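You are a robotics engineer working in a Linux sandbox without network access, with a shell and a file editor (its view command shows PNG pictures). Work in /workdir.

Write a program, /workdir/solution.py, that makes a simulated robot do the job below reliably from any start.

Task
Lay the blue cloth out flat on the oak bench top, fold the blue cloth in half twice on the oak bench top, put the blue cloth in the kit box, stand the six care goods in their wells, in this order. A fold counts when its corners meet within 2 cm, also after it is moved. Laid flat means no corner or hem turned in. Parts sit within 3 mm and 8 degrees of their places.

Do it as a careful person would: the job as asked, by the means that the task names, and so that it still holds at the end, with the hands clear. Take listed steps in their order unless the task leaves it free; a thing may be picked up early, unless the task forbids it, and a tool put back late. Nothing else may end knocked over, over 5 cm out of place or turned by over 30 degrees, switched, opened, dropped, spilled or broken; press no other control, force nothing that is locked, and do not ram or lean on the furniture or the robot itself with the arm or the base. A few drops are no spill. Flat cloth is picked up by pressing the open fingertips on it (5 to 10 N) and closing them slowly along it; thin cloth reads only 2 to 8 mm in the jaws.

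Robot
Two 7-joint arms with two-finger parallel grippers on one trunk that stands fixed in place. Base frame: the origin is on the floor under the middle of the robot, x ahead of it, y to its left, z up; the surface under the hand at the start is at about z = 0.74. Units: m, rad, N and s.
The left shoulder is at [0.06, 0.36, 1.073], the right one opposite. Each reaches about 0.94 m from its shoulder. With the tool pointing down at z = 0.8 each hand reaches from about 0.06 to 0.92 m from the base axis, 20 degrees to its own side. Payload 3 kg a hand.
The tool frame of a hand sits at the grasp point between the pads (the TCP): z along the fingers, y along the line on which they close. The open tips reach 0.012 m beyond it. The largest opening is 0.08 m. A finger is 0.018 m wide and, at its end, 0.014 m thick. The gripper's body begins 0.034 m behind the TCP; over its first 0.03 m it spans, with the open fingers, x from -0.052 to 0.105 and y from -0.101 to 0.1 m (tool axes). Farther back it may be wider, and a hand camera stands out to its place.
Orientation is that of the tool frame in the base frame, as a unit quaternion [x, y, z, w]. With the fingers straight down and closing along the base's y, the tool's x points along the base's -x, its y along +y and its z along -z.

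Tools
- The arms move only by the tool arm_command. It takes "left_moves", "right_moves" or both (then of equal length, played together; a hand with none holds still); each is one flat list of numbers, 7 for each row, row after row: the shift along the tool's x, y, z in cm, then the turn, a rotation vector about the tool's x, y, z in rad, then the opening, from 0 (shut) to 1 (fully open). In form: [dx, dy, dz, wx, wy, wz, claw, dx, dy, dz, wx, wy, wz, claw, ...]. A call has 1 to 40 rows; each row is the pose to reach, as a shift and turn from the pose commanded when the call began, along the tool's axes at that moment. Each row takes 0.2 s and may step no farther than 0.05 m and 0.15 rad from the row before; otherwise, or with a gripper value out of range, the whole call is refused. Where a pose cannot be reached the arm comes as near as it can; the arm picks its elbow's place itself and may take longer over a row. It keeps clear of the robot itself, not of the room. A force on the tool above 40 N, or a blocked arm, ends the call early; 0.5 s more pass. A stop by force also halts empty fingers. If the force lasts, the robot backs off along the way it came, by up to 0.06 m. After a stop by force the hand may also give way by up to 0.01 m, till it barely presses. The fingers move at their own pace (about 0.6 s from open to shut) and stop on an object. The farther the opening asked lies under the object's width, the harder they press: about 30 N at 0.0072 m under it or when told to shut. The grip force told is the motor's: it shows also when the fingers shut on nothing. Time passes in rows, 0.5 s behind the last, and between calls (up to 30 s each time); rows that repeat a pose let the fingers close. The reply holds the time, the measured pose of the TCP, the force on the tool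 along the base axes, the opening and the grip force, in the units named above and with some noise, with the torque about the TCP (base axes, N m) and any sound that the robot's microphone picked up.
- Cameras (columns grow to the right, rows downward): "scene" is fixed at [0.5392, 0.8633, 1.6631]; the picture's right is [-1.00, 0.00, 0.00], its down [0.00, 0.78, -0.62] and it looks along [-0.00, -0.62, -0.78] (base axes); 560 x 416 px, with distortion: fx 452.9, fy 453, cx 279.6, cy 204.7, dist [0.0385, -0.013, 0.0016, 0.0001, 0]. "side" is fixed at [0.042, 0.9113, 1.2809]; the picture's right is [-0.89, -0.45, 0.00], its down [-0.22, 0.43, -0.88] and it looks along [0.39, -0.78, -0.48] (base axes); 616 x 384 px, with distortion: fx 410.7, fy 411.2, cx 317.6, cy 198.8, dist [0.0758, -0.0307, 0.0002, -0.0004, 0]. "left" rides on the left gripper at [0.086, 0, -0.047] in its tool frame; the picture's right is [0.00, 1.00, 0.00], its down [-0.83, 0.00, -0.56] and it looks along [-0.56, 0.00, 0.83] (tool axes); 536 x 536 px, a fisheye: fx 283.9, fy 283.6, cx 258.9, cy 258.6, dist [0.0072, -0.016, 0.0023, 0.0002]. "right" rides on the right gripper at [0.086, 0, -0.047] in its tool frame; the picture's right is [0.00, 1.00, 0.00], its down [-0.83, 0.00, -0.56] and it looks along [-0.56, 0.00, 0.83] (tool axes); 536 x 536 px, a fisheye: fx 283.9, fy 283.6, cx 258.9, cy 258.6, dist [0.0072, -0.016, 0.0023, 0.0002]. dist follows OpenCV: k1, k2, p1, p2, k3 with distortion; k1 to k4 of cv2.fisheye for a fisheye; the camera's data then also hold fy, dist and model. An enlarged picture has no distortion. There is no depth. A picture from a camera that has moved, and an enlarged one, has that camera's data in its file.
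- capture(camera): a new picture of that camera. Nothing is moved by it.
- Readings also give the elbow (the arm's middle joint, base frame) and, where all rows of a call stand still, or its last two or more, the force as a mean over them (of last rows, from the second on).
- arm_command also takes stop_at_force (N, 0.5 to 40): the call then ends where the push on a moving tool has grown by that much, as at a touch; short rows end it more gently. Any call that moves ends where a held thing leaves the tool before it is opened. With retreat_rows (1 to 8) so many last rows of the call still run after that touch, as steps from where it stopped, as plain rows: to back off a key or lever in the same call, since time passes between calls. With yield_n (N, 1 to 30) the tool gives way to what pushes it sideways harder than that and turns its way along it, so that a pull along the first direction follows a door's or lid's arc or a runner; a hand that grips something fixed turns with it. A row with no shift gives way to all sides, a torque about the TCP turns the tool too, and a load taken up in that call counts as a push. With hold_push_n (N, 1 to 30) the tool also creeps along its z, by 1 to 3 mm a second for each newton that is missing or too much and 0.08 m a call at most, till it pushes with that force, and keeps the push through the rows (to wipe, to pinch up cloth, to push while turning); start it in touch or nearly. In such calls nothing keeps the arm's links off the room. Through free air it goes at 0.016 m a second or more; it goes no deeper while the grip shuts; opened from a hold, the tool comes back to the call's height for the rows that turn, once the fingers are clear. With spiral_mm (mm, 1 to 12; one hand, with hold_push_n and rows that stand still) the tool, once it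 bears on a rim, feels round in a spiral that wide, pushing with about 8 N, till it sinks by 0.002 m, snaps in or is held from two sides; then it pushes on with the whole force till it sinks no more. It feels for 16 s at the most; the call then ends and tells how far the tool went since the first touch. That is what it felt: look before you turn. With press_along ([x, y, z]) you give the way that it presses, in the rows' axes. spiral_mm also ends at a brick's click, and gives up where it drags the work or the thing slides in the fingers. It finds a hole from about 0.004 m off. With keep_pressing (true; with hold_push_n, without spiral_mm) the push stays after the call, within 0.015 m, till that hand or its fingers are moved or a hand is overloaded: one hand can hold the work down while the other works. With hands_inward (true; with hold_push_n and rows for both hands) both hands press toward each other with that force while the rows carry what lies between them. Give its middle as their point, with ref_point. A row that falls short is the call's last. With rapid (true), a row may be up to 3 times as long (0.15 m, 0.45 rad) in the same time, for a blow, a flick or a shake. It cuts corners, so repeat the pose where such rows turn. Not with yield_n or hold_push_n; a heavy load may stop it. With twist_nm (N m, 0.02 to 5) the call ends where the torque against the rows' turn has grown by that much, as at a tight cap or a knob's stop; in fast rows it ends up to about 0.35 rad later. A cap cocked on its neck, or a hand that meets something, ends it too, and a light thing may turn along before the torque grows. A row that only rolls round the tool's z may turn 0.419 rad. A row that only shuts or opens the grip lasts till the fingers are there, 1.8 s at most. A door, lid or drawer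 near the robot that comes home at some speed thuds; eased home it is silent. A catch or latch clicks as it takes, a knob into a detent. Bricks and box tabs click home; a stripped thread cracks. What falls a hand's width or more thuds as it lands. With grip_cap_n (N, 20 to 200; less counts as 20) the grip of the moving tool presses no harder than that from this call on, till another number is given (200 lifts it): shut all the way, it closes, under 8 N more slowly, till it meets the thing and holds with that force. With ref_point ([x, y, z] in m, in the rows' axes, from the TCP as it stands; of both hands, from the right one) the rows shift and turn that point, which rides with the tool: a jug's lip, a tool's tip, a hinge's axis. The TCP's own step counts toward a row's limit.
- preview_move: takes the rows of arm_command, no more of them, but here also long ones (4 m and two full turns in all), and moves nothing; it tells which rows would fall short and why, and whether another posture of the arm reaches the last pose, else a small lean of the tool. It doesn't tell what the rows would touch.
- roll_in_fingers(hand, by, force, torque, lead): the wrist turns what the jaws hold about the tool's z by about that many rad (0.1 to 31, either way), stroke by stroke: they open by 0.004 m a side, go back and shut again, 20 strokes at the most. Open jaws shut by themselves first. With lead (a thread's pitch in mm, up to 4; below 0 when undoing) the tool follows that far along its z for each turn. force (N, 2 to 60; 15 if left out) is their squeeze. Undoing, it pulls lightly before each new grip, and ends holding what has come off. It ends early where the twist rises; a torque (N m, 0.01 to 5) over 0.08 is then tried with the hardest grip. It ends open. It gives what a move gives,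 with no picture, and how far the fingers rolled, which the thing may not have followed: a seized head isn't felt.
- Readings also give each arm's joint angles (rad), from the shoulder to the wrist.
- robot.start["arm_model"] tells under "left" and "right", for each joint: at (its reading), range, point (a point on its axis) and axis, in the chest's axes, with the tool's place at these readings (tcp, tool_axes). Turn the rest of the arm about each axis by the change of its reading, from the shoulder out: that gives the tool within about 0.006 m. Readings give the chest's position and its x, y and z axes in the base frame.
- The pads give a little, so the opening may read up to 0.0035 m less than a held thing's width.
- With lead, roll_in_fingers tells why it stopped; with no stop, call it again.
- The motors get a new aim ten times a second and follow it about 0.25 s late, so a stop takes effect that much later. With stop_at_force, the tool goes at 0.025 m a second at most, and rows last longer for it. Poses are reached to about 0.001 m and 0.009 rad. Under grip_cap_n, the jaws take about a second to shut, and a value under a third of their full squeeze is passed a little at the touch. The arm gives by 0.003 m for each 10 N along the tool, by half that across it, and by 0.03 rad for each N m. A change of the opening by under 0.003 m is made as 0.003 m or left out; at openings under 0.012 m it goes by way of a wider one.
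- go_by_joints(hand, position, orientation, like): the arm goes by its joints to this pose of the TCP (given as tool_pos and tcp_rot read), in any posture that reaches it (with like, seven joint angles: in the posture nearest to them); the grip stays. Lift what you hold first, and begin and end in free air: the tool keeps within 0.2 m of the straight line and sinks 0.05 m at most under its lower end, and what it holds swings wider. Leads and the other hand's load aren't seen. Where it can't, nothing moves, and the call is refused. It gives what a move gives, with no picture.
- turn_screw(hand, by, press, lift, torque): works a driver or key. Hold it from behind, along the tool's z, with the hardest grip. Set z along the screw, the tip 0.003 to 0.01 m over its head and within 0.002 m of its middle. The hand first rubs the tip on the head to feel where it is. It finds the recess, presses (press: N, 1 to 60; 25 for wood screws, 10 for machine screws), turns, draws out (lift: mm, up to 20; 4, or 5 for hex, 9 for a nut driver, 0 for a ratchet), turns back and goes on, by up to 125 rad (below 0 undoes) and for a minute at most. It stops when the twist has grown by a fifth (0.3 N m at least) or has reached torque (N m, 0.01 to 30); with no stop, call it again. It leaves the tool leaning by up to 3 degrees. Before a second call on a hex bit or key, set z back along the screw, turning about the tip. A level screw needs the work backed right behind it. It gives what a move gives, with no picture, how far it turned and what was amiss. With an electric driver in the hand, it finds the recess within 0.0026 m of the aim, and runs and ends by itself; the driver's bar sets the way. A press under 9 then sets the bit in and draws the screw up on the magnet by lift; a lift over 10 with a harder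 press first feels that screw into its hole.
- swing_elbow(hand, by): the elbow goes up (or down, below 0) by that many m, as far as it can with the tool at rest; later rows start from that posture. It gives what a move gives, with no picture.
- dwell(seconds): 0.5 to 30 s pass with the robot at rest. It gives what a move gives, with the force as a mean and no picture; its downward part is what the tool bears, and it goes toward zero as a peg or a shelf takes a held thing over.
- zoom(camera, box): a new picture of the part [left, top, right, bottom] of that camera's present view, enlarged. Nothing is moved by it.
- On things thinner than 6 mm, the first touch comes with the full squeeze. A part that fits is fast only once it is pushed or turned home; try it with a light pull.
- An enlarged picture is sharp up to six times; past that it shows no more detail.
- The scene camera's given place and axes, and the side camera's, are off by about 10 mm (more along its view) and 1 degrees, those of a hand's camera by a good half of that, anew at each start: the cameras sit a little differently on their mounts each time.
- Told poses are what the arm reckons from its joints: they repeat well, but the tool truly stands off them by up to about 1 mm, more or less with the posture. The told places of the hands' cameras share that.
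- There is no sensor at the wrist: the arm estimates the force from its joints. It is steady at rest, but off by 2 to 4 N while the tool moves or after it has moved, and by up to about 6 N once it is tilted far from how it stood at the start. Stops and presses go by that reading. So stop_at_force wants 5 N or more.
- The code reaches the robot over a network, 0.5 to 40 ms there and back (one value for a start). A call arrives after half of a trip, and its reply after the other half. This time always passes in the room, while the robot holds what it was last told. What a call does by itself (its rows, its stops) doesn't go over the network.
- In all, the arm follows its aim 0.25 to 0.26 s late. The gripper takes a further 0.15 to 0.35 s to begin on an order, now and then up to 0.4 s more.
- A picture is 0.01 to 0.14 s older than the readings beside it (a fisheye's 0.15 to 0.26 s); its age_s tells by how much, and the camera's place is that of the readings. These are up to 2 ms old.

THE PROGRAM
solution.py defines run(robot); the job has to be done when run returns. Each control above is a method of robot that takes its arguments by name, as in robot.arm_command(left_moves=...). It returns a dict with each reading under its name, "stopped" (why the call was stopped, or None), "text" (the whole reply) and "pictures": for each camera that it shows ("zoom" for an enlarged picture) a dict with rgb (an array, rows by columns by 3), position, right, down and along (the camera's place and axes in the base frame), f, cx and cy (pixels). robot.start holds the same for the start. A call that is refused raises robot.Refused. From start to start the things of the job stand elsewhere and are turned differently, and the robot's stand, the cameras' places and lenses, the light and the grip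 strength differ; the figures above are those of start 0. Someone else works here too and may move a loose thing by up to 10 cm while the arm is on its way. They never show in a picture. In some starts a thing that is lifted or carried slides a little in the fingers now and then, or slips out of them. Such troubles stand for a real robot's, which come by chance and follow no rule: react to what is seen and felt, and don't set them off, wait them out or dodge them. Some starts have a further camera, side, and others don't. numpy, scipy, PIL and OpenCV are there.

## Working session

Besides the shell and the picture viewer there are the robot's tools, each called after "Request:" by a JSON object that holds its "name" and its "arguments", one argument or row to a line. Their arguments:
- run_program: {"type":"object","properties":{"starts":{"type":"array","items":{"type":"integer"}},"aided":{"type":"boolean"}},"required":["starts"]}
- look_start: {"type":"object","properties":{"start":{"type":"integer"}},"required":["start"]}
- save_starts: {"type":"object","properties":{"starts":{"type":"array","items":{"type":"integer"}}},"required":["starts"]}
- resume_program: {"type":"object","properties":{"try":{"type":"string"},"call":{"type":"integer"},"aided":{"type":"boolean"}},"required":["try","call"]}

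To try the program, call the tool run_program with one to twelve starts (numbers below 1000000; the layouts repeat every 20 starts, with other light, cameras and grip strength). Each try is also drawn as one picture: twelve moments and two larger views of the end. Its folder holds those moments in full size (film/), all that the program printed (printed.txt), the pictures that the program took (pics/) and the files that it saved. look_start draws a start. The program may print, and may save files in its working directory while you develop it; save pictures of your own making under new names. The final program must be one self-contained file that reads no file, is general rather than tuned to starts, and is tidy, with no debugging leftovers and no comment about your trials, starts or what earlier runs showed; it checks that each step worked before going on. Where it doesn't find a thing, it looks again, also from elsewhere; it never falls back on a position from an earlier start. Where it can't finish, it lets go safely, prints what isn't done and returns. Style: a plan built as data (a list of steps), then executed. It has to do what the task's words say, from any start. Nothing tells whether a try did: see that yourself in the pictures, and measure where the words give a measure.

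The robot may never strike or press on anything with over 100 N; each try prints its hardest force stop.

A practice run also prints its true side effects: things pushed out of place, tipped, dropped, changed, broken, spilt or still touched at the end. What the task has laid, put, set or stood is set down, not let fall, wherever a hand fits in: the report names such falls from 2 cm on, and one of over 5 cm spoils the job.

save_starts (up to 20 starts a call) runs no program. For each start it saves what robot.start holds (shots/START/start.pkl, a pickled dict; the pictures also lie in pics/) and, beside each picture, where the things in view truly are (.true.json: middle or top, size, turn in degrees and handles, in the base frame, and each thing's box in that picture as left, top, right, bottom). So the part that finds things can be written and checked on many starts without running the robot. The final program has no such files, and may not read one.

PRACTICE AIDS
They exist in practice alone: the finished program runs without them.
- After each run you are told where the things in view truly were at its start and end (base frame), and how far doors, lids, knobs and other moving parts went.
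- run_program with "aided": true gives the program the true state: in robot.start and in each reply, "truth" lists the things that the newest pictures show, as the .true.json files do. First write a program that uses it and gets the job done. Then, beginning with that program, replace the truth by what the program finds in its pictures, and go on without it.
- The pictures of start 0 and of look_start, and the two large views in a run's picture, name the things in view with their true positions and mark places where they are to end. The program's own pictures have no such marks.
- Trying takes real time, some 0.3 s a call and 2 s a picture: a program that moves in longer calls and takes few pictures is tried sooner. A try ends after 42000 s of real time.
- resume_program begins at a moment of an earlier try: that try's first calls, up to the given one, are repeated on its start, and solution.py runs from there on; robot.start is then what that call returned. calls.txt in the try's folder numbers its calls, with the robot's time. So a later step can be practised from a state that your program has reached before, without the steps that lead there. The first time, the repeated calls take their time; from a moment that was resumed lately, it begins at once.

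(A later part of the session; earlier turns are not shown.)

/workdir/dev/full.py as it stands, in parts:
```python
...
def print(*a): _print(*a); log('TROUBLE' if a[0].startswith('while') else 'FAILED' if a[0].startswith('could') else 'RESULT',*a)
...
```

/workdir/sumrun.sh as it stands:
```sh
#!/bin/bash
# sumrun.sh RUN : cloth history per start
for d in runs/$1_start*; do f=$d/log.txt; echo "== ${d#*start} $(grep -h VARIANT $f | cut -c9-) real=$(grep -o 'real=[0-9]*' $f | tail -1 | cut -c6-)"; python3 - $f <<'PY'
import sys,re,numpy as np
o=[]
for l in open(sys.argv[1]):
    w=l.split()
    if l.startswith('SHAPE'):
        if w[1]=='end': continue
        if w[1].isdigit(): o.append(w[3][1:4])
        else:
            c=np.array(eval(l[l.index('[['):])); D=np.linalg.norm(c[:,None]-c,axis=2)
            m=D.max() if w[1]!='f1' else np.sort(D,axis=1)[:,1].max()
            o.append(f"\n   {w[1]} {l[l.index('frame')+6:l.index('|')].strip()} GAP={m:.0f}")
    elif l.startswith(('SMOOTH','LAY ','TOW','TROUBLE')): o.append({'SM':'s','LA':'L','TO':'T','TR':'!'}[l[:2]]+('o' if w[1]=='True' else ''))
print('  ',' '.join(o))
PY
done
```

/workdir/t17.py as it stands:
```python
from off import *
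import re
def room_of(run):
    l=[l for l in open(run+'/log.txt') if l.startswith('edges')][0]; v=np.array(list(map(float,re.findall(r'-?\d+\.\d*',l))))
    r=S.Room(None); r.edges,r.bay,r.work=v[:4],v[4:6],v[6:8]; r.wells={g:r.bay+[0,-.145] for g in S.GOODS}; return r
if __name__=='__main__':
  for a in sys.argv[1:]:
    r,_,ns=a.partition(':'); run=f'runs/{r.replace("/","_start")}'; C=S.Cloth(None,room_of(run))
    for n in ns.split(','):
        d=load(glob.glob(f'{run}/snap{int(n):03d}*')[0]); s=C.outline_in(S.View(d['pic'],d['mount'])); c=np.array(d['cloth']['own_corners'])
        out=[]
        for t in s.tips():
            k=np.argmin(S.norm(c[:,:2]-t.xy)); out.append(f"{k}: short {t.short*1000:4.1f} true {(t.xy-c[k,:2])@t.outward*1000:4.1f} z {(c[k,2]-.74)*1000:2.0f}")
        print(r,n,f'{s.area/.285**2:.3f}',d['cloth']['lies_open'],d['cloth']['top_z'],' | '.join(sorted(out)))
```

```bash
cd /workdir; for r in 037 038; do ./sumrun.sh $r 2>&1 | grep -v "^Trace\|^  File\|^Value" | cut -c1-260; done; for r in 040 041 042 043 044 045 046 047 048; do ./sumrun.sh $r 2>&1 | cut -c1-200 | tr '\n' ' ' | tr -s ' '; echo; done
```

```text
== 20  real=2341
IndexError: list index out of range
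== 21  real=12624
   .24 L .54 L .45 L ! .45 L .84 L .86 L .94 Lo .70 L .95 L .95 Lo .77 L .77 L .69 L .72 L .70 L .72 L .63 L ! .61 L .67 L .80 L .82 L .74 L .28 L .42 L .47 L .51 L .56 L .59 L .60 L .62 L .63 L .61 L .60 L .61 L .63 L .95 L .95 Lo .79 L .74 L .78 L .77 L .76 
   f1 [162 278] miss 44 GAP=97 
   f2 [162 177] miss 31 GAP=87
== 22  real=3210
IndexError: list index out of range
== 23  real=11811
IndexError: list index out of range
== 24  real=3670
IndexError: list index out of range
== 25  real=2527
IndexError: list index out of range
== 27  real=3201
IndexError: list index out of range
== 28  real=140
   
== 32  real=1730
   .31 T .31 L .72 L ! 
   f2 [143 163] miss 36 GAP=80
== 33  real=4348
IndexError: list index out of range
== 36  real=2895
IndexError: list index out of range
== 37  real=3143
IndexError: list index out of range
grep: runs/038_start48/log.txt: No such file or directory
grep: runs/038_start48/log.txt: No such file or directory
== 48  real=
FileNotFoundError: [Errno 2] No such file or directory: 'runs/038_start48/log.txt'
grep: runs/038_start49/log.txt: No such file or directory
grep: runs/038_start49/log.txt: No such file or directory
== 49  real=
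FileNotFoundError: [Errno 2] No such file or directory: 'runs/038_start49/log.txt'
grep: runs/038_start50/log.txt: No such file or directory
grep: runs/038_start50/log.txt: No such file or directory
== 50  real=
FileNotFoundError: [Errno 2] No such file or directory: 'runs/038_start50/log.txt'
grep: runs/038_start51/log.txt: No such file or directory
grep: runs/038_start51/log.txt: No such file or directory
== 51  real=
FileNotFoundError: [Errno 2] No such file or directory: 'runs/038_start51/log.txt'
grep: runs/038_start52/log.txt: No such file or directory
grep: runs/038_start52/log.txt: No such file or directory
== 52  real=
FileNotFoundError: [Errno 2] No such file or directory: 'runs/038_start52/log.txt'
grep: runs/038_start53/log.txt: No such file or directory
grep: runs/038_start53/log.txt: No such file or directory
== 53  real=
FileNotFoundError: [Errno 2] No such file or directory: 'runs/038_start53/log.txt'
grep: runs/038_start54/log.txt: No such file or directory
grep: runs/038_start54/log.txt: No such file or directory
== 54  real=
FileNotFoundError: [Errno 2] No such file or directory: 'runs/038_start54/log.txt'
grep: runs/038_start55/log.txt: No such file or directory
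grep: runs/038_start55/log.txt: No such file or directory
== 55  real=
FileNotFoundError: [Errno 2] No such file or directory: 'runs/038_start55/log.txt'
grep: runs/038_start56/log.txt: No such file or directory
grep: runs/038_start56/log.txt: No such file or directory
== 56  real=
FileNotFoundError: [Errno 2] No such file or directory: 'runs/038_start56/log.txt'
grep: runs/038_start57/log.txt: No such file or directory
grep: runs/038_start57/log.txt: No such file or directory
== 57  real=
FileNotFoundError: [Errno 2] No such file or directory: 'runs/038_start57/log.txt'
grep: runs/038_start58/log.txt: No such file or directory
grep: runs/038_start58/log.txt: No such file or directory
== 58  real=
FileNotFoundError: [Errno 2] No such file or directory: 'runs/038_start58/log.txt'
grep: runs/038_start59/log.txt: No such file or directory
grep: runs/038_start59/log.txt: No such file or directory
== 59  real=
FileNotFoundError: [Errno 2] No such file or directory: 'runs/038_start59/log.txt'
== 36 iron=12 real=1396 f1 [145 290] miss 12 GAP=2 f1 [143 290] miss 13 GAP=1 f2 [141 155] miss 18 GAP=24 
== 54 roll=0.7 real=1645 f1 [145 290] miss 5 GAP=5 f2 [146 149] miss 7 GAP=18 
== 54 off=0.03 real=247 f1 [145 290] miss 5 GAP=5 f2 [147 148] miss 9 GAP=17 
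== 54 deep=0.026 real=119 f1 [145 290] miss 5 GAP=5 f2 [169 212] miss 63 GAP=181 
== 54 deep=0.066,gap=0.058 real=174 f1 [145 289] miss 5 GAP=5 f2 [131 146] miss 6 GAP=70 
== 54 deep=0.05,gap=0.058,lean=0.05 real=154 f1 [145 290] miss 5 GAP=5 f2 [146 151] miss 11 GAP=14 
== 54 deep=0.042,gap=0.05,lean=0.03,off=0.04 real=190 f1 [145 290] miss 5 GAP=5 f2 [144 167] miss 28 GAP=32 
== 54 deep=0.042,gap=0.05,lean=0.03,narrow=0.018,up=0.008 real=185 f1 [145 290] miss 5 GAP=5 f2 [162 213] miss 67 GAP=186 
== 54 reps=2 real=336 f1 [145 290] miss 5 GAP=5 f2 [147 148] miss 9 GAP=17 f2 [145 146] miss 3 GAP=14 f2 [146 147] miss 6 GAP=11 
```

```bash
cd /workdir; cat t23.py; cat t27.py; cat src/d_shape.py; sed -n '/def smooth/,/^def spot_at/p' src/g_cloth.py
```

```text
from t17 import *
# t23.py cols px run/start:first-last ... : spreading rounds as plans with the action taken from each
cols,N=int(sys.argv[1]),int(sys.argv[2]); ims=[]
for a in sys.argv[3:]:
    r,_,ns=a.partition(':'); run=f'runs/{r.replace("/","_start")}'; lo,hi=map(int,(ns or '0-99').split('-')); L=open(run+'/log.txt').read().split('\n'); k=-1
    for i,l in enumerate(L):
        if ' snap' in l: n=int(l.split(' snap')[1].split()[0])
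        if l.startswith('SHAPE'):
            k+=1
            if not lo<=k<=hi: continue
            d=load(glob.glob(f'{run}/snap{n:03d}*')[0]); v=S.View(d['pic'],d['mount']); c=np.array(d['cloth']['own_corners']); q=np.array(d['cloth']['corners'])[:,:2]; m=(q.max(0)+q.min(0))/2
            half=max(.1,(q.max(0)-q.min(0)).max()/2+.02); g=2*half/N
            p=np.ascontiguousarray(np.clip(v.plan(m-half,m+half,.744,g)[::-1,::-1]*1.3,0,255).astype(np.uint8))[:N,:N].copy()
            U=lambda q:(int(N-(q[1]-m[1]+half)/g),int(N-(q[0]-m[0]+half)/g))
            for j,q in enumerate(c): cv2.circle(p,U(q),2,(255,0,0),-1); cv2.putText(p,f'{j}',(U(q)[0]+3,U(q)[1]-3),0,.38,(160,0,0),1)
            act=next((x for x in L[i+1:i+3] if x and not x.startswith('#')),'')
            for z in re.findall(r'array\(\[([^\]]*)\]',act): cv2.circle(p,U([float(t) for t in z.split(',')[:2]]),6,(0,255,0),1)
            cv2.putText(p,f"{r} {l.split()[1]} {l.split()[3][:4]} {act.split('[')[0][:10]}",(4,14),0,.45,(255,255,0),1); ims.append(p)
grid(ims,cols)
from off import *
# t27.py cols px run/start:n,n : crops round the cloth
cols=int(sys.argv[1]); N=int(sys.argv[2]); ims=[]
for a in sys.argv[3:]:
    r,_,ns=a.partition(':'); run=f'runs/{r.replace("/","_start")}'
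    for n in ns.split(','):
        f=glob.glob(run+f'/snap{int(n):03d}*.pkl')[0]; d=load(f); pic=d['pic']; p=np.ascontiguousarray(pic['rgb'])
        q=p.astype(int); m=S.largest_blob((q[...,2]>q[...,0]+35)&(q[...,1]>q[...,0]+18)); ys,xs=np.nonzero(m); cx,cy=(xs.min()+xs.max())/2,(ys.min()+ys.max())/2; h=max(np.ptp(xs),np.ptp(ys))*.65+8
        k=N/2/h; M=np.array([[k,0,N/2-k*cx],[0,k,N/2-k*cy]]); p=cv2.warpAffine(p,M,(N,N),flags=cv2.INTER_CUBIC)
        if d['cloth'] and d['mount'] is not None:
            for u in S.View(pic,d['mount']).pixels(np.array(d['cloth']['own_corners'])): cv2.circle(p,tuple(np.int32(M@np.r_[u,1]).tolist()),3,(255,0,0),-1)
        cv2.putText(p,f'{r}:{n}',(4,14),0,.5,(255,255,0),1); ims.append(p)
grid(ims,cols)

# ---------------------------------------------------------------- the cloth's outline

CLOTH_SIDE = 0.285
BLUNT = 0.0095                  # a corner that falls this short is turned in
STEP = 0.002                    # between the points of an outline

# inward: heading of the bisector; squareness: near 1 for a right angle with straight legs
Vertex = namedtuple("Vertex", "index xy inward angle squareness")
# xy: where two hems would meet; short: how far before that the cloth ends
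Tip = namedtuple("Tip", "xy outward short")


def cross(a, b):
    return a[..., 0] * b[..., 1] - a[..., 1] * b[..., 0]


class Shape:
    """The outline of the cloth from above, counter-clockwise."""

    def __init__(self, outline):
        ring = np.vstack([outline, outline[:1]])
        run = np.r_[0, np.cumsum(norm(np.diff(ring, axis=0)))]
        points = np.array([np.interp(np.arange(0, run[-1], STEP), run, column) for column in ring.T]).T
        area = cross(points, np.roll(points, -1, 0)).sum() / 2
        self.points, self.area = points[::int(np.sign(area))], abs(area)
        self.share = self.area / CLOTH_SIDE ** 2
        moments = cv2.moments(np.float32(self.points))
        self.middle = np.array([moments["m10"], moments["m01"]]) / moments["m00"]
        self.frame = frame = cv2.boxPoints(cv2.minAreaRect(np.float32(self.points * 1000))) / 1000
        self.centre = frame.mean(0)
        self.sides = sorted((frame[1] - frame[0], frame[2] - frame[1]), key=norm)
        self.missing = norm(frame[:, None] - self.points).min(1).max()      # of the worst corner of the frame
        self.vertices = self.find_vertices()
        self.corners = [max(self.vertices, key=lambda v: v.xy @ (corner - self.centre), default=None) for corner in frame]

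    def stretch(self, first, last):
        return self.points[np.arange(first, last + 1) % len(self.points)]

    def find_vertices(self, leg=14):
        ahead, behind = (np.roll(self.points, k, 0) - self.points for k in (-leg, leg))
        angle = np.arctan2(cross(ahead, behind), (ahead * behind).sum(1)) % (2 * np.pi)
        sharpest = np.min([np.roll(angle, k) for k in range(-leg, leg + 1)], axis=0)
        vertices = []
        for i in np.flatnonzero((angle == sharpest) & (angle < 2.4)):
            legs = [self.stretch(i + 2, i + 25), self.stretch(i - 25, i - 2)[::-1]]
            opening = (heading(legs[1][-1] - legs[1][0]) - heading(legs[0][-1] - legs[0][0])) % (2 * np.pi)
            squareness = np.exp(-((opening - np.pi / 2) / 0.35) ** 2 - (max(map(bulge, legs)) / 0.005) ** 2)
            vertices.append(Vertex(i, self.points[i], heading(ahead[i]) + angle[i] / 2, angle[i], squareness))
        return vertices

    def bulge_between(self, a, b):
        """How far the outline strays from the straight line between two vertices, on the nearer way round."""
        i, j = sorted((a.index, b.index))
        return min(bulge(self.stretch(i, j)), bulge(self.stretch(j, i + len(self.points))))

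    def spans(self, apart):
        """The lengths between corners that are so many apart: 1 for the hems, 2 for the diagonals."""
        places = np.array([corner.xy for corner in self.corners])
        return norm(places - np.roll(places, -apart, 0))

    def is_nearly_square(self):
        return (self.share > 0.80 and len(self.vertices) >= 4 and self.spans(1).min() > 0.17 and self.missing < 0.055
                and norm(self.sides[1]) < CLOTH_SIDE + 0.035 and max(tip.short for tip in self.tips()) < 0.035)

    def tip_at(self, corner):
        """Extends the two hems near a corner of the frame until they meet."""
        outward = unit(heading(corner - self.centre))
        near = self.points[np.abs(norm(self.points - corner) - 0.075) < 0.03]
        hems = [near[side * cross(near - corner, outward) > 0] for side in (1, -1)]
        (p, u), (q, v) = ((hem.mean(0), np.linalg.svd(hem - hem.mean(0))[2][0]) for hem in hems)
        meet = p + u * cross(q - p, v) / cross(u, v)
        return Tip(meet, outward, float(((meet - self.points) @ outward).min()))

    def tips(self):
        return [self.tip_at(corner) for corner in self.frame]

    def middle_lines(self):
        """The middle of the four corners, and the two lines that join the middles of opposite hems."""
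        places = np.array([corner.xy for corner in self.corners])
        middles = (places + np.roll(places, -1, 0)) / 2
        return places.mean(0), middles[:2] - middles[2:]

    def is_flat(self, slack):
        """Whether all four tips show, and no hem or diagonal is short by more than this."""
        return (self.is_nearly_square() and self.share > 0.93 and max(tip.short for tip in self.tips()) < BLUNT
                and max(corner.angle for corner in self.corners) < 2.0 and self.spans(1).min() > CLOTH_SIDE - slack
                and self.spans(2).min() > np.sqrt(2) * (CLOTH_SIDE - slack))

    def is_oblong(self, short, long, within):
        """Whether it fills a rectangle of this size out to its corners."""
        size = norm(np.array(self.sides))
        return bool(len(self.vertices) >= 4 and np.abs(size - [short, long]).max() < within
                    and self.missing < within + 0.004 and self.area > (size[0] - within) * (size[1] - within))


def bulge(points):
    chord = points[-1] - points[0]
    return np.abs(cross(points - points[0], chord)).max() / max(norm(chord), 1e-6)


def pair_merit(shape, a, b):
    """How likely two vertices are the ends of one hem."""
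    length = norm(a.xy - b.xy)
    hem = np.exp(-(shape.bulge_between(a, b) / 0.025) ** 2 - ((length - CLOTH_SIDE + 0.005) / 0.03) ** 2)
    pointed = sum(min(2.4 - vertex.angle, 0.8) for vertex in (a, b))
    return a.squareness + b.squareness + 2 * hem + 0.5 * pointed + 2 * (1 - abs(length / CLOTH_SIDE - 1))
    def smooth(self, shape):
        """Strokes two opposite tips outward, presses them down and draws their diagonal straight."""
        def need(ends):
            across = ends[0].xy - ends[1].xy
            again = sum(abs(across @ way) > 0.3 for way in self.strokes)
            return max(end.short for end in ends) - 0.2 * norm(across) - again * (0.012 + (len(self.strokes) == 1))

        tips = [Tip(tip.xy - tip.short * tip.outward, tip.outward, tip.short) if tip.short > BLUNT
                else Tip(corner.xy, tip.outward, 0.0) for tip, corner in zip(shape.tips(), shape.corners)]
        ends = dict(zip(HANDS, max((sorted(tips[i::2], key=lambda tip: -tip.xy[1]) for i in (0, 1)), key=need)))
        across = ends["left"].xy - ends["right"].xy
        outward = {h: SIDE[h] * across / norm(across) for h in HANDS}
        self.strokes.append(outward["left"])
        depth = {h: max(0.05, end.short + 0.03) for h, end in ends.items()}
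        poses = self.cloth.pinch_pair([(ends[h].xy - depth[h] * outward[h], heading(across), 0.0) for h in HANDS], SWINGS)[1]
        self.cloth.come_down(poses)
        self.arms.go({h: [shifted(p, reach * outward[h], -0.002) for reach in (0, depth[h] - (0.014 if ends[h].short else 0.021))]
                      for h, p in poses.items()}, step=0.008)
        slack = max(CLOTH_SIDE * np.sqrt(2) - norm(across) - sum(end.short for end in ends.values()), 0.0)
        self.cloth.press_and_slide({h: outward[h] * min(slack / 2 + 0.003 + 1.5 * ends[h].short, 0.045) for h in HANDS}, 0.0)


def spot_at(vertex, deep):
```

```bash
cd /workdir; ls -lt dev | head -8; cat dev/x.py; cat dev/y.py; cat dev/z.py; grep -v '^#' runs/048_start54/log.txt | tail -12 | cut -c1-200
```

```text
total 116
-rw-r--r-- 1 agent agent  4393 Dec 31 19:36 full.py
-rw-r--r-- 1 agent agent  2720 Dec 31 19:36 hooks.py
-rw-r--r-- 1 agent agent   995 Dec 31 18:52 z.py
-rw-r--r-- 1 agent agent  2756 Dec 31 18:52 x.py
-rw-r--r-- 1 agent agent  2185 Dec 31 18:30 y.py
-rw-r--r-- 1 agent agent  1561 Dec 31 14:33 res.py
-rw-r--r-- 1 agent agent  4069 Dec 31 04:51 e12.py
V={}
def hurry(step): return False
def found(*a): pass
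def hang(*a): pass
def corners(): return np.array(_TR['blue cloth']['own_corners'])
def plies(c,way):
    o=np.argsort(-c[:,:2]@way); (Lb,Ub),(Lt,Ut)=[sorted(e,key=lambda i:c[i,2]) for e in(o[:2],o[2:])]; return Ub,Lb,Lt,Ut
def tell(tag,o,way,hung=False):
    c=corners(); Ub,Lb,Lt,Ut=o; f=lambda d:[int(round(1000*(-d[2] if hung else -d[:2]@way))),int(round(1000*d[0]))]
    log('RES',tag,[f(c[i]-c[Lb]) for i in(Ub,Lt,Ut)],'gap',int(1000*norm(c[:,None,:2]-c[:,:2]).max()),'top',_TR['blue cloth']['top_z'])
def peek(a,tag):
    TAG[0]=tag; a.call('capture',camera='scene')
def run(robot):
    V.update(variant()); a,room,C=rebuild(robot,V.get('base','039_start54')); g=V.get; L='left'; way=unit(-np.pi/2)
    TAG[0]='see'; s=C.see(room.work); report('f1',s); o=plies(corners(),way)
    if g('iron'):
        centre,lines=s.middle_lines(); long=max(lines,key=norm); long=long/norm(long); spine=centre-[norm(min(lines,key=norm))/2-g('in',.006),0]
        for k in g('spots',(0,.045,-.045,.09,-.09,.118,-.118)):
            p=C.pinch_poses(L,spine+k*long,heading(long)+np.pi/2,.016)[0][1]; p=p._replace(z=p.z+.006)
            if k==0: C.come_down({L:p})
            else: a.go({L:[shifted(a.pose(L),(0,0),.018),shifted(p,(0,0),.012),p]})
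            a.move({L:[p]},rest=6,hold_push_n=g('iron'))
        C.rise([L]); s=C.see(room.work); report('f1',s)
    centre,lines=s.middle_lines(); ridge=wrap(heading(min(lines,key=norm)),0,np.pi)
    poses=C.pinch_one(L,centre+g('off',0)*unit(ridge)-way*g('bias',0),ridge,g('gap',FULL_GAP)); p=poses[L]; F=g('force',20)
    C.come_down(poses); a.move({L:[p]},rest=5,hold_push_n=F)
    a.move({L:[p._replace(z=a.pose(L).z,gap=x) for x in np.linspace(p.gap,g('narrow',.028),4)]},lead=2,rest=5,hold_push_n=F)
    C.lift(poses,g('up',.016),step=.006,rest=1); a.set_gap(poses,0.); log('hold',a.gap(L))
    end=np.array([room.bay[0],max(room.bay[1]+.23,0.)]); start=end-way*(g('sweep',.16)+.13); turn=wrap(heading(way)+np.pi/2-ridge,0,np.pi); roll=g('roll',0)
    def at(xy,h,r=0,t=turn): return within_reach(L,Pose(*xy,BENCH_Z+h,p.yaw+t,*(-way*r),0.))
    a.go({L:[at(xy_of(p),.17,0,0),at(start,.17)]},step=.025,rest=2)
    if g('peek'): a.go({'right':[Pose(.62,start[1]-.26,.86,np.pi/2,0,.3)]}); TAG[0]='hang'; a.look('right'); tell('hang',o,way,True); a.go({'right':[C.aside('right')]})
    low=max(.021,.103*np.sin(roll)-.034*np.cos(roll)+.006)
    a.go({L:[at(start,.16,roll),at(end-.13*way,.105,roll),at(end-.015*way,low+.009,roll),at(end,low,roll)]},step=.025)
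    a.set_gap(poses,.02)
    if roll: a.go({L:[shifted(a.pose(L),way*.02,.012)]},step=.012)
    C.rise(poses); TAG[0]='see'; s=C.see(end-.06*way); report('f2',s); tell('f2',o,way); return a,room,C,s,o
def run(robot):
    V.update(variant()); a,room,C=rebuild(robot,V.get('base','039_start54')); g=V.get; H=g('hand','left')
    TAG[0]='see'; s=C.see(room.work); report('f1',s); Ub,Lb,Lt,Ut=plies(corners(),unit(-np.pi/2)); o=(Lt,Ut,Ub,Lb); W=unit(-np.pi/2)
    centre,lines=s.middle_lines(); long=max(lines,key=norm); long=long*np.sign(long[1]); way=long/norm(long); across=turned(way,-np.pi/2)
    centre=centre+g('off',0)*across
    edge=(s.points[np.abs(cross(s.points-centre,way))<.01]-centre)@way; A=centre+way*(edge.min()+.002); B=centre+way*(edge.max()-.002)
    deep,gap=g('deep',.026),g('gap',.04)
    poses=C.pinch_one(H,A+way*(deep-gap/2),heading(across),gap); lean=g('lean',0.)*way
    poses={H:poses[H]._replace(lean_x=poses[H].lean_x+lean[0],lean_y=poses[H].lean_y+lean[1],z=poses[H].z+.002)}; p=poses[H]
    C.come_down(poses); F=g('force',20); narrow=g('narrow',.022); up=g('up',.012)
    a.move({H:[p]},rest=5,hold_push_n=F); z=a.pose(H).z
    a.move({H:[shifted(p,way*(gap-x)/2)._replace(z=z,gap=x) for x in np.linspace(gap,narrow,6)]},lead=2,rest=5,hold_push_n=F)
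    C.lift(poses,up,step=.006,rest=1); a.set_gap(poses,0.); log('hold',a.gap(H)); deep-=up+.002
    start=xy_of(a.pose(H)); end=B-way*(deep-g('more',0.)); top=g('top',.075)
    def at(xy,h,r=0): return within_reach(H,Pose(*xy,BENCH_Z+h,p.yaw,*(-way*r),0.))
    a.go({H:[at(start+(end-start)*k,h) for k,h in((.03,.04),(.2,top*.85),(.45,top))]},step=.015); log('hold',a.gap(H))
    O='right' if H=='left' else 'left'
    peek(a,'mid'); c=corners(); log('RES mid',np.int32(1000*turned(c[[Lt,Ut,Ub,Lb],:2]-B,-heading(way))).tolist(),np.int32(1000*(c[[Lt,Ut,Ub,Lb],2]-BENCH_Z)).tolist())
    a.go({H:[at(start+(end-start)*k,h,r*g('roll',0)) for k,h,r in((.7,top*.9,.5),(.92,.045,1),(1,g('low',.028),1))]},step=.015,rest=1)
    peek(a,'laid'); c=corners(); log('RES laid',np.int32(1000*turned(c[[Lt,Ut,Ub,Lb],:2]-B,-heading(way))).tolist(),np.int32(1000*(c[[Lt,Ut,Ub,Lb],2]-BENCH_Z)).tolist())
    q=a.pose(H); a.move({H:[shifted(q,way*.012,.004)._replace(gap=.04),shifted(q,way*.03,.03)._replace(gap=.04)]},step=.005,lead=0)
    C.rise(poses); TAG[0]='see'; s=C.see(B-.07*way); report('f2',s); tell('f2',o,W)
_x=run
def run(robot):
    a,room,C,s,o=_x(robot); g=V.get; L=g('hand','left'); W=unit(-np.pi/2)
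    for rep in range(g('reps',1)):
        p,q=sorted((k.xy for k in s.corners),key=lambda xy: xy@W)[2:]; m=(p+q)/2; w=unit(wrap(heading(p-q)+np.pi/2,heading(W),np.pi))
        m=m+g('off',0)*np.array([1,0]); deep,gap=g('deep',.022),g('gap',.034)
        edge=s.points[np.abs(cross(s.points-m,w))<.01]; xy=m+w*(((edge-m)@w).max()-deep+gap/2)
        poses=C.pinch_one(L,xy,heading(w)+np.pi/2,gap); poses={L:shifted(poses[L],(0,0),.004)}
        C.pinch(poses,{L:-w*gap/2},force=6)
        W=-W; end=np.array([.6,.06])+W*.07; start=end-W*.26; turn=wrap(heading(W)-heading(w),0,np.pi)
        a.go(C.carry(poses,[(xy-w*.05,.10,0),(xy-w*.1,.17,0),(start,.17,turn)]),step=.025,rest=2)
        a.go(C.carry(poses,[(start,.16,turn),(end-.13*W,.105,turn),(end-.015*W,.03,turn),(end,.021,turn)]),step=.025)
        a.set_gap(poses,.02); C.rise(poses); s=C.see(end-.06*W); report('f2',s); tell('after',o,W)
VARIANT reps=2
SHAPE f1 area 0.501 frame [145 290] miss 5 | open 0.49 top 0.754 [285   7 286   4 285 286] [[-1, 142], [-3, -143], [2, -143], [0, 143]]
hold 0.0031
SHAPE f2 area 0.258 frame [147 148] miss 9 | open 0.26 top 0.759 [ 2 16 18  7 13  6] [[-1, 2], [-3, 4], [8, -8], [-4, 4]]
RES f2 [[-12, 11], [-2, 2], [0, -1]] gap 16 top 0.759
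hold {'left': 0.0044}
SHAPE f2 area 0.256 frame [145 146] miss 3 | open 0.26 top 0.759 [ 3  7 11 11  7 13] [[-2, -2], [-2, -5], [1, -2], [3, 8]]
RES after [[-3, 3], [-3, 0], [-13, 5]] gap 13 top 0.759
hold {'left': 0.0032}
SHAPE f2 area 0.254 frame [146 147] miss 6 | open 0.27 top 0.756 [ 6  5 12 10  7  8] [[5, 1], [-1, -1], [0, -6], [-3, 5]]
RES after [[-5, 1], [1, 6], [6, -2]] gap 11 top 0.756
```

```bash
cd /workdir; for s in 66 69 72 61; do echo == $s; grep -n "STEP fold the cloth in half again" -A40 runs/053_start$s/log.txt | sed -n '1,36p' | grep -v "^--" | sed -e 's/real=[0-9]* //' -e 's/ F=\[[^]]*\]//g' -e 's/ g=.*//g' -e 's/clk=[0-9.]* //' | grep "hold\|SHAPE\|snap" | cut -c1-190; done
```

```text
== 66
148-#111  n=6 {'hold_push_n': 20} L=[0.5222, 0.0805, 0.7537, -0.014, 0.006, -0.0] o=0.0795
149-#112  n=11 {'hold_push_n': 20} L=[0.5223, 0.08, 0.7537, -0.018, 0.002, -0.0] o=0.0277
152-hold {'left': 0.0026}
154-hold {'left': 0.0026}
159-#120 snap25 right see_fold-cloth-again ([[0.575, 0.118, 0.744], [0.58, 0.113, 0.741], [0.585, 0.096, 0.741], [0.571, 0.121, 0.744]], 0.26, 0.765)
160-SHAPE f2 area 0.257 frame [148 151] miss 10 | open 0.26 top 0.765 [ 7 17 28  5 24 12] [[-3, 6], [2, 1], [7, -16], [-7, 9]]
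165-#123  n=18 {'hold_push_n': 6} L=[0.5104, -0.0071, 0.7549, -0.03, 0.006, -0.0001] o=0.0036
167-hold {'left': 0.002}
170-hold {'left': 0.002}
175-#131 snap26 right see_bring-cloth's-together ([[0.5, 0.156, 0.743], [0.455, 0.15, 0.741], [0.435, 0.096, 0.742], [0.489, 0.136, 0.741]], 0.29, 0.769)
176-SHAPE turn area 0.286 frame [148 208] miss 44 | open 0.29 top 0.769 [45 57 67 22 88 36] [[30, 21], [-15, 15], [-35, -39], [19, 2]]
== 69
166-#123  n=6 {'hold_push_n': 20} L=[0.5231, 0.0801, 0.7543, -0.002, 0.0, 0.0] o=0.0799
167-#124  n=11 {'hold_push_n': 20} L=[0.5247, 0.0805, 0.7541, 0.006, 0.0, -0.002] o=0.0265
170-hold {'left': 0.0026}
172-hold {'left': 0.0026}
177-#132 snap26 right see_fold-cloth-again ([[0.621, 0.113, 0.741], [0.626, 0.096, 0.741], [0.631, 0.111, 0.75], [0.623, 0.113, 0.748]], 0.25, 0.761)
178-SHAPE f2 area 0.261 frame [149 149] miss 6 | open 0.25 top 0.761 [17 18  8  7 13 18] [[-4, 5], [1, -12], [6, 3], [-2, 5]]
183-#135  n=18 {'hold_push_n': 6} L=[0.5559, -0.0118, 0.7552, -0.046, 0.002, -0.0] o=0.0019
185-hold {'left': 0.0019}
188-hold {'left': 0.0019}
193-#143 snap27 right see_bring-cloth's-together ([[0.566, 0.201, 0.748], [0.461, 0.099, 0.748], [0.461, 0.098, 0.741], [0.578, 0.173, 0.741]], 0.33, 0.778)
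194-SHAPE turn area 0.336 frame [170 234] miss 63 | open 0.33 top 0.778 [146   7 138  31 147 138] [[49, 58], [-55, -44], [-55, -45], [62, 30]]
== 72
233-#179  n=6 {'hold_push_n': 20} L=[0.5944, 0.1193, 0.7536, -0.02, 0.0, 0.0] o=0.0799
234-#180  n=11 {'hold_push_n': 20} L=[0.5947, 0.1201, 0.7536, -0.012, 0.004, -0.004] o=0.0266
237-hold {'left': 0.0024}
239-hold {'left': 0.0024}
244-#188 snap36 left see_fold-cloth-again ([[0.765, 0.129, 0.744], [0.759, 0.114, 0.745], [0.766, 0.102, 0.749], [0.764, 0.119, 0.751]], 0.27, 0.766)
245-SHAPE f2 area 0.271 frame [148 157] miss 10 | open 0.27 top 0.766 [16 14 17 12 27  9] [[1, 13], [-5, -2], [2, -14], [0, 3]]
250-#191  n=18 {'hold_push_n': 6} L=[0.7113, -0.0117, 0.7546, 0.108, 0.0002, -0.004] o=0.0018
252-hold {'left': 0.0018}
255-hold {'left': 0.0018}
260-#199 snap37 left see_bring-cloth's-together ([[0.692, 0.072, 0.741], [0.693, 0.113, 0.741], [0.64, 0.128, 0.75], [0.658, 0.121, 0.741]], 0.24, 0.769)
261-SHAPE turn area 0.25 frame [152 177] miss 37 | open 0.24 top 0.769 [41 55 21 59 76 35] [[21, -37], [22, 5], [-31, 20], [-13, 12]]
== 61
314-#243  n=6 {'hold_push_n': 20} L=[0.547, 0.0803, 0.7536, -0.01, -0.002, 0.0] o=0.08
315-#244  n=11 {'hold_push_n': 20} L=[0.5463, 0.0806, 0.7535, -0.008, 0.002, -0.0] o=0.0277
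318-hold {'left': 0.0027}
320-hold {'left': 0.0027}
325-#252 snap44 left see_fold-cloth-again ([[0.725, 0.116, 0.745], [0.723, 0.117, 0.745], [0.728, 0.109, 0.747], [0.728, 0.111, 0.75]], 0.27, 0.766)
326-SHAPE f2 area 0.255 frame [145 147] miss 6 | open 0.27 top 0.766 [2 9 3 7 7 9] [[-1, 3], [-3, 4], [2, -4], [2, -2]]
331-#255  n=18 {'hold_push_n': 6} L=[0.6614, -0.0083, 0.7543, 0.052, 0.0038, 0.0061] o=0.0027
333-hold {'left': 0.0027}
336-hold {'left': 0.0027}
341-#263 snap45 left see_bring-cloth's-together ([[0.594, 0.122, 0.746], [0.604, 0.129, 0.743], [0.606, 0.132, 0.745], [0.588, 0.114, 0.741]], 0.27, 0.759)
342-SHAPE turn area 0.267 frame [150 153] miss 15 | open 0.27 top 0.759 [12  4 25 11 15 22] [[-4, -2], [6, 5], [8, 8], [-10, -10]]
```

```bash
cd /workdir; python3 t23.py 7 215 053/62:1-21 053/63:12-25; cp v/s.png v/a.png; python3 t23.py 7 215 053/68:3-16 053/60:4-24; cp v/s.png v/b.png
```

```text
(no output)
```

View /workdir/v/a.png

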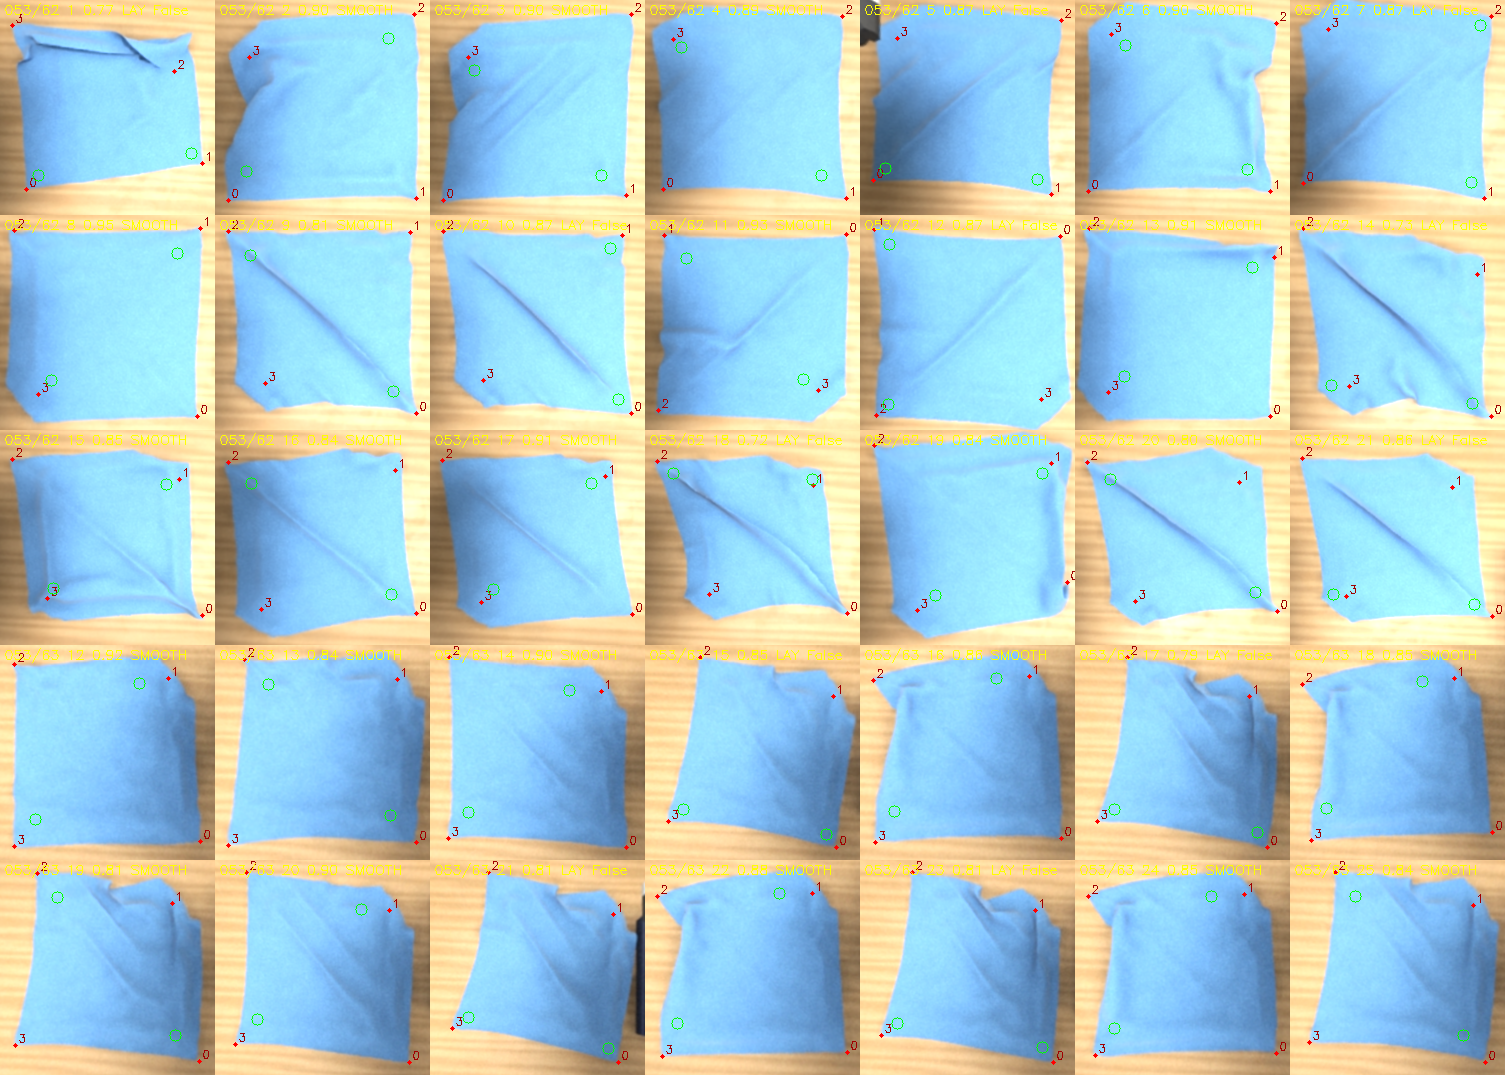

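View /workdir/v/b.png

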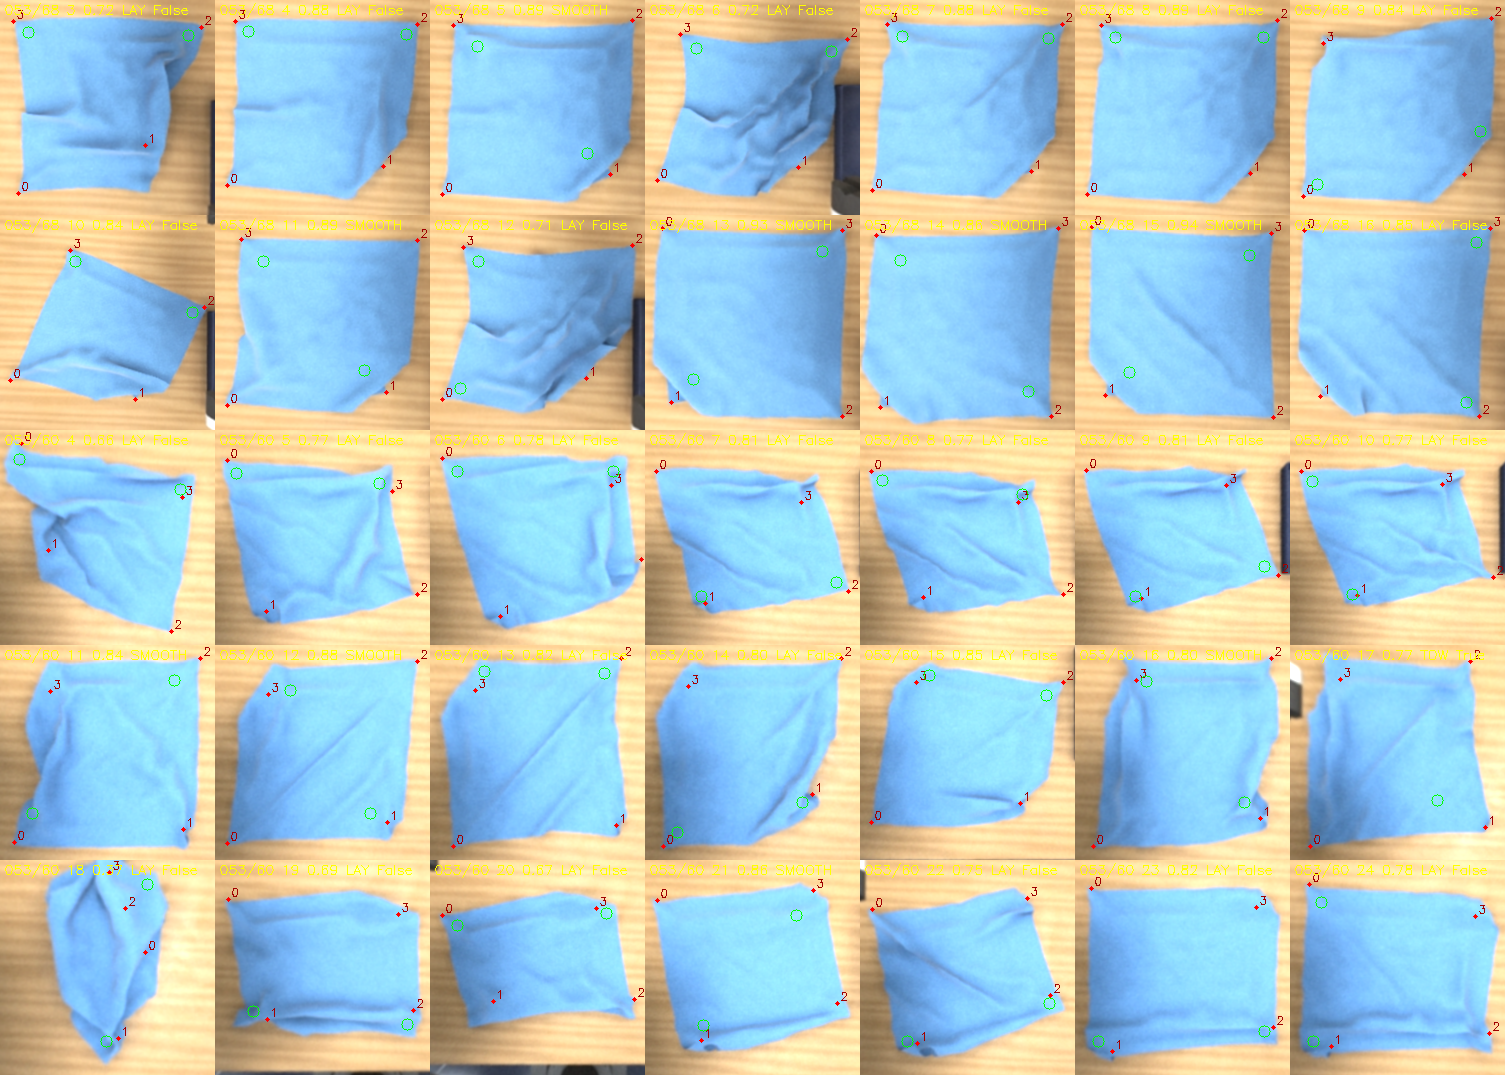

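```bash
cd /workdir; grep -h "RES\|SHAPE\|VARIANT\|^hold" runs/04[0-2]_start*/log.txt | cut -c1-150; echo; for s in 62 63 68; do grep "SHAPE" -B1 runs/053_start$s/log.txt | grep snap | sed -n '1,12p' | cut -c1-12,30-170 | sed 's/[a-z_-]*(\[\[/ [[/' ; echo; done
```

```text
VARIANT iron=12
SHAPE f1 area 0.474 frame [145 290] miss 12 | open 0.47 top 0.763 [283   4 285   5 283 285] [[1, 141], [-1, -142], [0, -142], [1, 143]]
SHAPE f1 area 0.472 frame [143 290] miss 13 | open 0.47 top 0.76 [284   4 285   4 284 285] [[-1, 142], [1, -142], [2, -142], [-2, 143]]
hold 0.0025
RES hang [[1, -2], [20, -15], [6, -9]] gap 45 top 0.92
RES laid [[-1, -2], [22, -8], [11, 0]] gap 23 top 0.784
SHAPE f2 area 0.248 frame [141 155] miss 18 | open 0.24 top 0.78 [23  3 13 14 23 11] [[-5, 14], [3, -8], [0, -9], [3, 3]]
RES f2 [[-1, -3], [22, -8], [11, 0]] gap 23 top 0.78
VARIANT roll=0.7
SHAPE f1 area 0.501 frame [145 290] miss 5 | open 0.49 top 0.754 [285   7 286   4 285 286] [[-1, 142], [-3, -143], [2, -143], [0, 143]]
hold 0.0031
RES hang [[-11, 10], [-2, 3], [-3, -6]] gap 51 top 0.912
RES laid [[-12, 9], [0, 4], [2, -1]] gap 17 top 0.789
SHAPE f2 area 0.257 frame [146 149] miss 7 | open 0.25 top 0.76 [ 5 15 19  8 13  7] [[1, 3], [-4, 2], [6, -10], [-4, 5]]
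RES f2 [[-12, 10], [1, 5], [3, 0]] gap 18 top 0.76
VARIANT off=0.03
SHAPE f1 area 0.501 frame [145 290] miss 5 | open 0.49 top 0.754 [285   7 286   4 285 286] [[-1, 142], [-3, -143], [2, -143], [0, 143]]
hold 0.0031
RES hang [[-8, 5], [0, -1], [-4, -5]] gap 38 top 0.924
RES laid [[-12, 11], [-1, 2], [-2, 1]] gap 16 top 0.775
SHAPE f2 area 0.26 frame [147 148] miss 9 | open 0.26 top 0.76 [ 3 17 16  6 14  7] [[-2, 2], [-4, 4], [7, -9], [-3, 2]]
RES f2 [[-13, 11], [-2, 2], [-2, 1]] gap 17 top 0.76

#53 snap18 rh-flat  [[0.438, 0.203, 0.741], [0.478, -0.072, 0.744], [0.623, -0.029, 0.741], [0.695, 0.225, 0.741]], 0.77, 0.764)
#64 snap19 rh-flat  [[0.407, 0.224, 0.745], [0.409, -0.055, 0.748], [0.682, -0.052, 0.741], [0.618, 0.193, 0.741]], 0.89, 0.759)
#71 snap20 rh-flat  [[0.401, 0.235, 0.746], [0.408, -0.045, 0.746], [0.685, -0.053, 0.741], [0.62, 0.196, 0.741]], 0.89, 0.755)
#78 snap21 rh-flat  [[0.423, 0.238, 0.745], [0.409, -0.035, 0.743], [0.68, -0.029, 0.741], [0.646, 0.223, 0.741]], 0.88, 0.753)
#85 snap22 rh-flat  [[0.474, 0.3, 0.744], [0.453, 0.028, 0.743], [0.718, 0.013, 0.741], [0.691, 0.263, 0.741]], 0.87, 0.752)
#96 snap23 rh-flat  [[0.406, 0.224, 0.746], [0.405, -0.054, 0.743], [0.662, -0.063, 0.741], [0.645, 0.189, 0.741]], 0.89, 0.765)
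#103 snap24 th-flat  [[0.454, 0.255, 0.748], [0.432, -0.013, 0.745], [0.7, -0.023, 0.741], [0.681, 0.218, 0.741]], 0.87, 0.753)
#114 snap25 th-flat  [[0.417, -0.06, 0.747], [0.695, -0.064, 0.745], [0.692, 0.211, 0.75], [0.449, 0.175, 0.741]], 0.95, 0.751)
#121 snap26 th-flat  [[0.438, -0.082, 0.753], [0.703, -0.074, 0.747], [0.705, 0.193, 0.751], [0.482, 0.139, 0.741]], 0.81, 0.762)
#128 snap27 th-flat  [[0.432, -0.089, 0.742], [0.704, -0.074, 0.747], [0.71, 0.201, 0.742], [0.482, 0.139, 0.741]], 0.87, 0.761)
#139 snap28 th-flat  [[0.697, -0.052, 0.745], [0.696, 0.222, 0.749], [0.432, 0.232, 0.745], [0.462, -0.01, 0.741]], 0.92, 0.755)
#146 snap29 th-flat  [[0.664, -0.063, 0.745], [0.675, 0.202, 0.746], [0.409, 0.199, 0.745], [0.432, -0.036, 0.741]], 0.86, 0.751)

#45 snap17 l-flat  [[0.463, 0.354, 0.749], [0.539, 0.319, 0.743], [0.6, 0.264, 0.757], [0.611, 0.438, 0.741]], 0.25, 0.796)
#72 snap20 l-flat  [[0.503, 0.288, 0.748], [0.377, 0.174, 0.759], [0.55, 0.302, 0.741], [0.692, 0.312, 0.751]], 0.39, 0.777)
#83 snap21 l-flat  [[0.499, 0.132, 0.745], [0.689, -0.045, 0.757], [0.539, 0.123, 0.741], [0.675, 0.319, 0.746]], 0.5, 0.76)
#96 snap22 l-flat  [[0.499, 0.145, 0.744], [0.676, -0.037, 0.757], [0.541, 0.128, 0.741], [0.676, 0.318, 0.747]], 0.48, 0.762)
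#108 snap23 h-flat  [[0.494, 0.147, 0.742], [0.666, -0.032, 0.764], [0.538, 0.129, 0.741], [0.662, 0.307, 0.741]], 0.43, 0.772)
#116 snap24 h-flat  [[0.356, 0.119, 0.745], [0.562, 0.088, 0.741], [0.399, 0.138, 0.749], [0.568, 0.167, 0.74]], 0.2, 0.792)
#151 snap27 h-flat  [[0.444, -0.046, 0.741], [0.626, -0.003, 0.761], [0.574, 0.25, 0.752], [0.456, 0.229, 0.754]], 0.65, 0.765)
#162 snap28 h-flat  [[0.452, -0.015, 0.741], [0.687, -0.05, 0.742], [0.568, -0.042, 0.741], [0.34, 0.078, 0.741]], 0.52, 0.775)
#193 snap31 h-flat  [[0.439, -0.019, 0.742], [0.675, 0.008, 0.741], [0.704, 0.229, 0.749], [0.435, 0.252, 0.741]], 0.85, 0.755)
#200 snap32 h-flat  [[0.427, -0.03, 0.744], [0.67, 0.009, 0.741], [0.723, 0.246, 0.746], [0.441, 0.248, 0.741]], 0.92, 0.752)
#207 snap33 h-flat  [[0.456, -0.027, 0.743], [0.701, -0.023, 0.741], [0.765, 0.193, 0.746], [0.498, 0.245, 0.741]], 0.86, 0.757)
#218 snap34 h-flat  [[0.404, -0.022, 0.742], [0.649, 0.027, 0.741], [0.644, 0.263, 0.742], [0.399, 0.259, 0.741]], 0.86, 0.768)

#74 snap22 l-flat  [[0.351, 0.44, 0.751], [0.434, 0.422, 0.741], [0.473, 0.364, 0.755], [0.446, 0.542, 0.741]], 0.29, 0.79)
#82 snap23 l-flat  [[0.431, 0.202, 0.76], [0.503, 0.145, 0.742], [0.548, 0.092, 0.748], [0.505, 0.248, 0.741]], 0.28, 0.791)
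#93 snap24 l-flat  [[0.428, 0.276, 0.741], [0.506, 0.081, 0.743], [0.723, 0.062, 0.746], [0.674, 0.312, 0.745]], 0.66, 0.769)
#104 snap25 h-flat  [[0.406, 0.261, 0.744], [0.478, 0.073, 0.741], [0.653, -0.011, 0.741], [0.662, 0.269, 0.741]], 0.71, 0.773)
#115 snap26 h-flat  [[0.435, 0.324, 0.744], [0.466, 0.078, 0.744], [0.689, 0.025, 0.744], [0.694, 0.311, 0.741]], 0.88, 0.761)
#126 snap27 h-flat  [[0.423, 0.322, 0.743], [0.454, 0.062, 0.744], [0.693, 0.029, 0.744], [0.685, 0.305, 0.749]], 0.88, 0.76)
#133 snap28 h-flat  [[0.39, 0.263, 0.742], [0.41, 0.035, 0.741], [0.618, -0.044, 0.748], [0.625, 0.225, 0.741]], 0.72, 0.761)
#144 snap29 h-flat  [[0.437, 0.332, 0.741], [0.467, 0.08, 0.743], [0.701, 0.031, 0.747], [0.701, 0.309, 0.751]], 0.87, 0.756)
#155 snap30 h-flat  [[0.433, 0.321, 0.741], [0.466, 0.068, 0.744], [0.704, 0.027, 0.744], [0.696, 0.3, 0.754]], 0.89, 0.755)
#166 snap31 h-flat  [[0.423, 0.313, 0.742], [0.457, 0.066, 0.743], [0.696, 0.024, 0.745], [0.657, 0.281, 0.741]], 0.84, 0.763)
#177 snap32 h-flat  [[0.414, 0.354, 0.751], [0.377, 0.114, 0.743], [0.553, -0.02, 0.745], [0.663, 0.239, 0.742]], 0.84, 0.761)
#188 snap33 h-flat  [[0.431, 0.328, 0.747], [0.452, 0.075, 0.743], [0.694, 0.025, 0.744], [0.696, 0.305, 0.749]], 0.88, 0.758)
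```

```bash
cd /workdir; python3 - <<'E'
import glob,cv2,numpy as np
ims=[]
for s in (62,63,68):
    for f in sorted(glob.glob(f'runs/053_start{s}/film/*'))[:14]: ims.append((s,f))
print(len(ims),ims[:3],cv2.imread(ims[0][1]).shape)
E
ls runs/053_start62/film | head -20
```

```text
36 [(62, 'runs/053_start62/film/00_0s.png'), (62, 'runs/053_start62/film/01_44s.png'), (62, 'runs/053_start62/film/02_71s.png')] (400, 640, 3)
00_0s.png
01_44s.png
02_71s.png
03_112s.png
04_166s.png
05_209s.png
06_294s.png
07_370s.png
08_512s.png
09_712s.png
10_795s.png
11_837s.png
```

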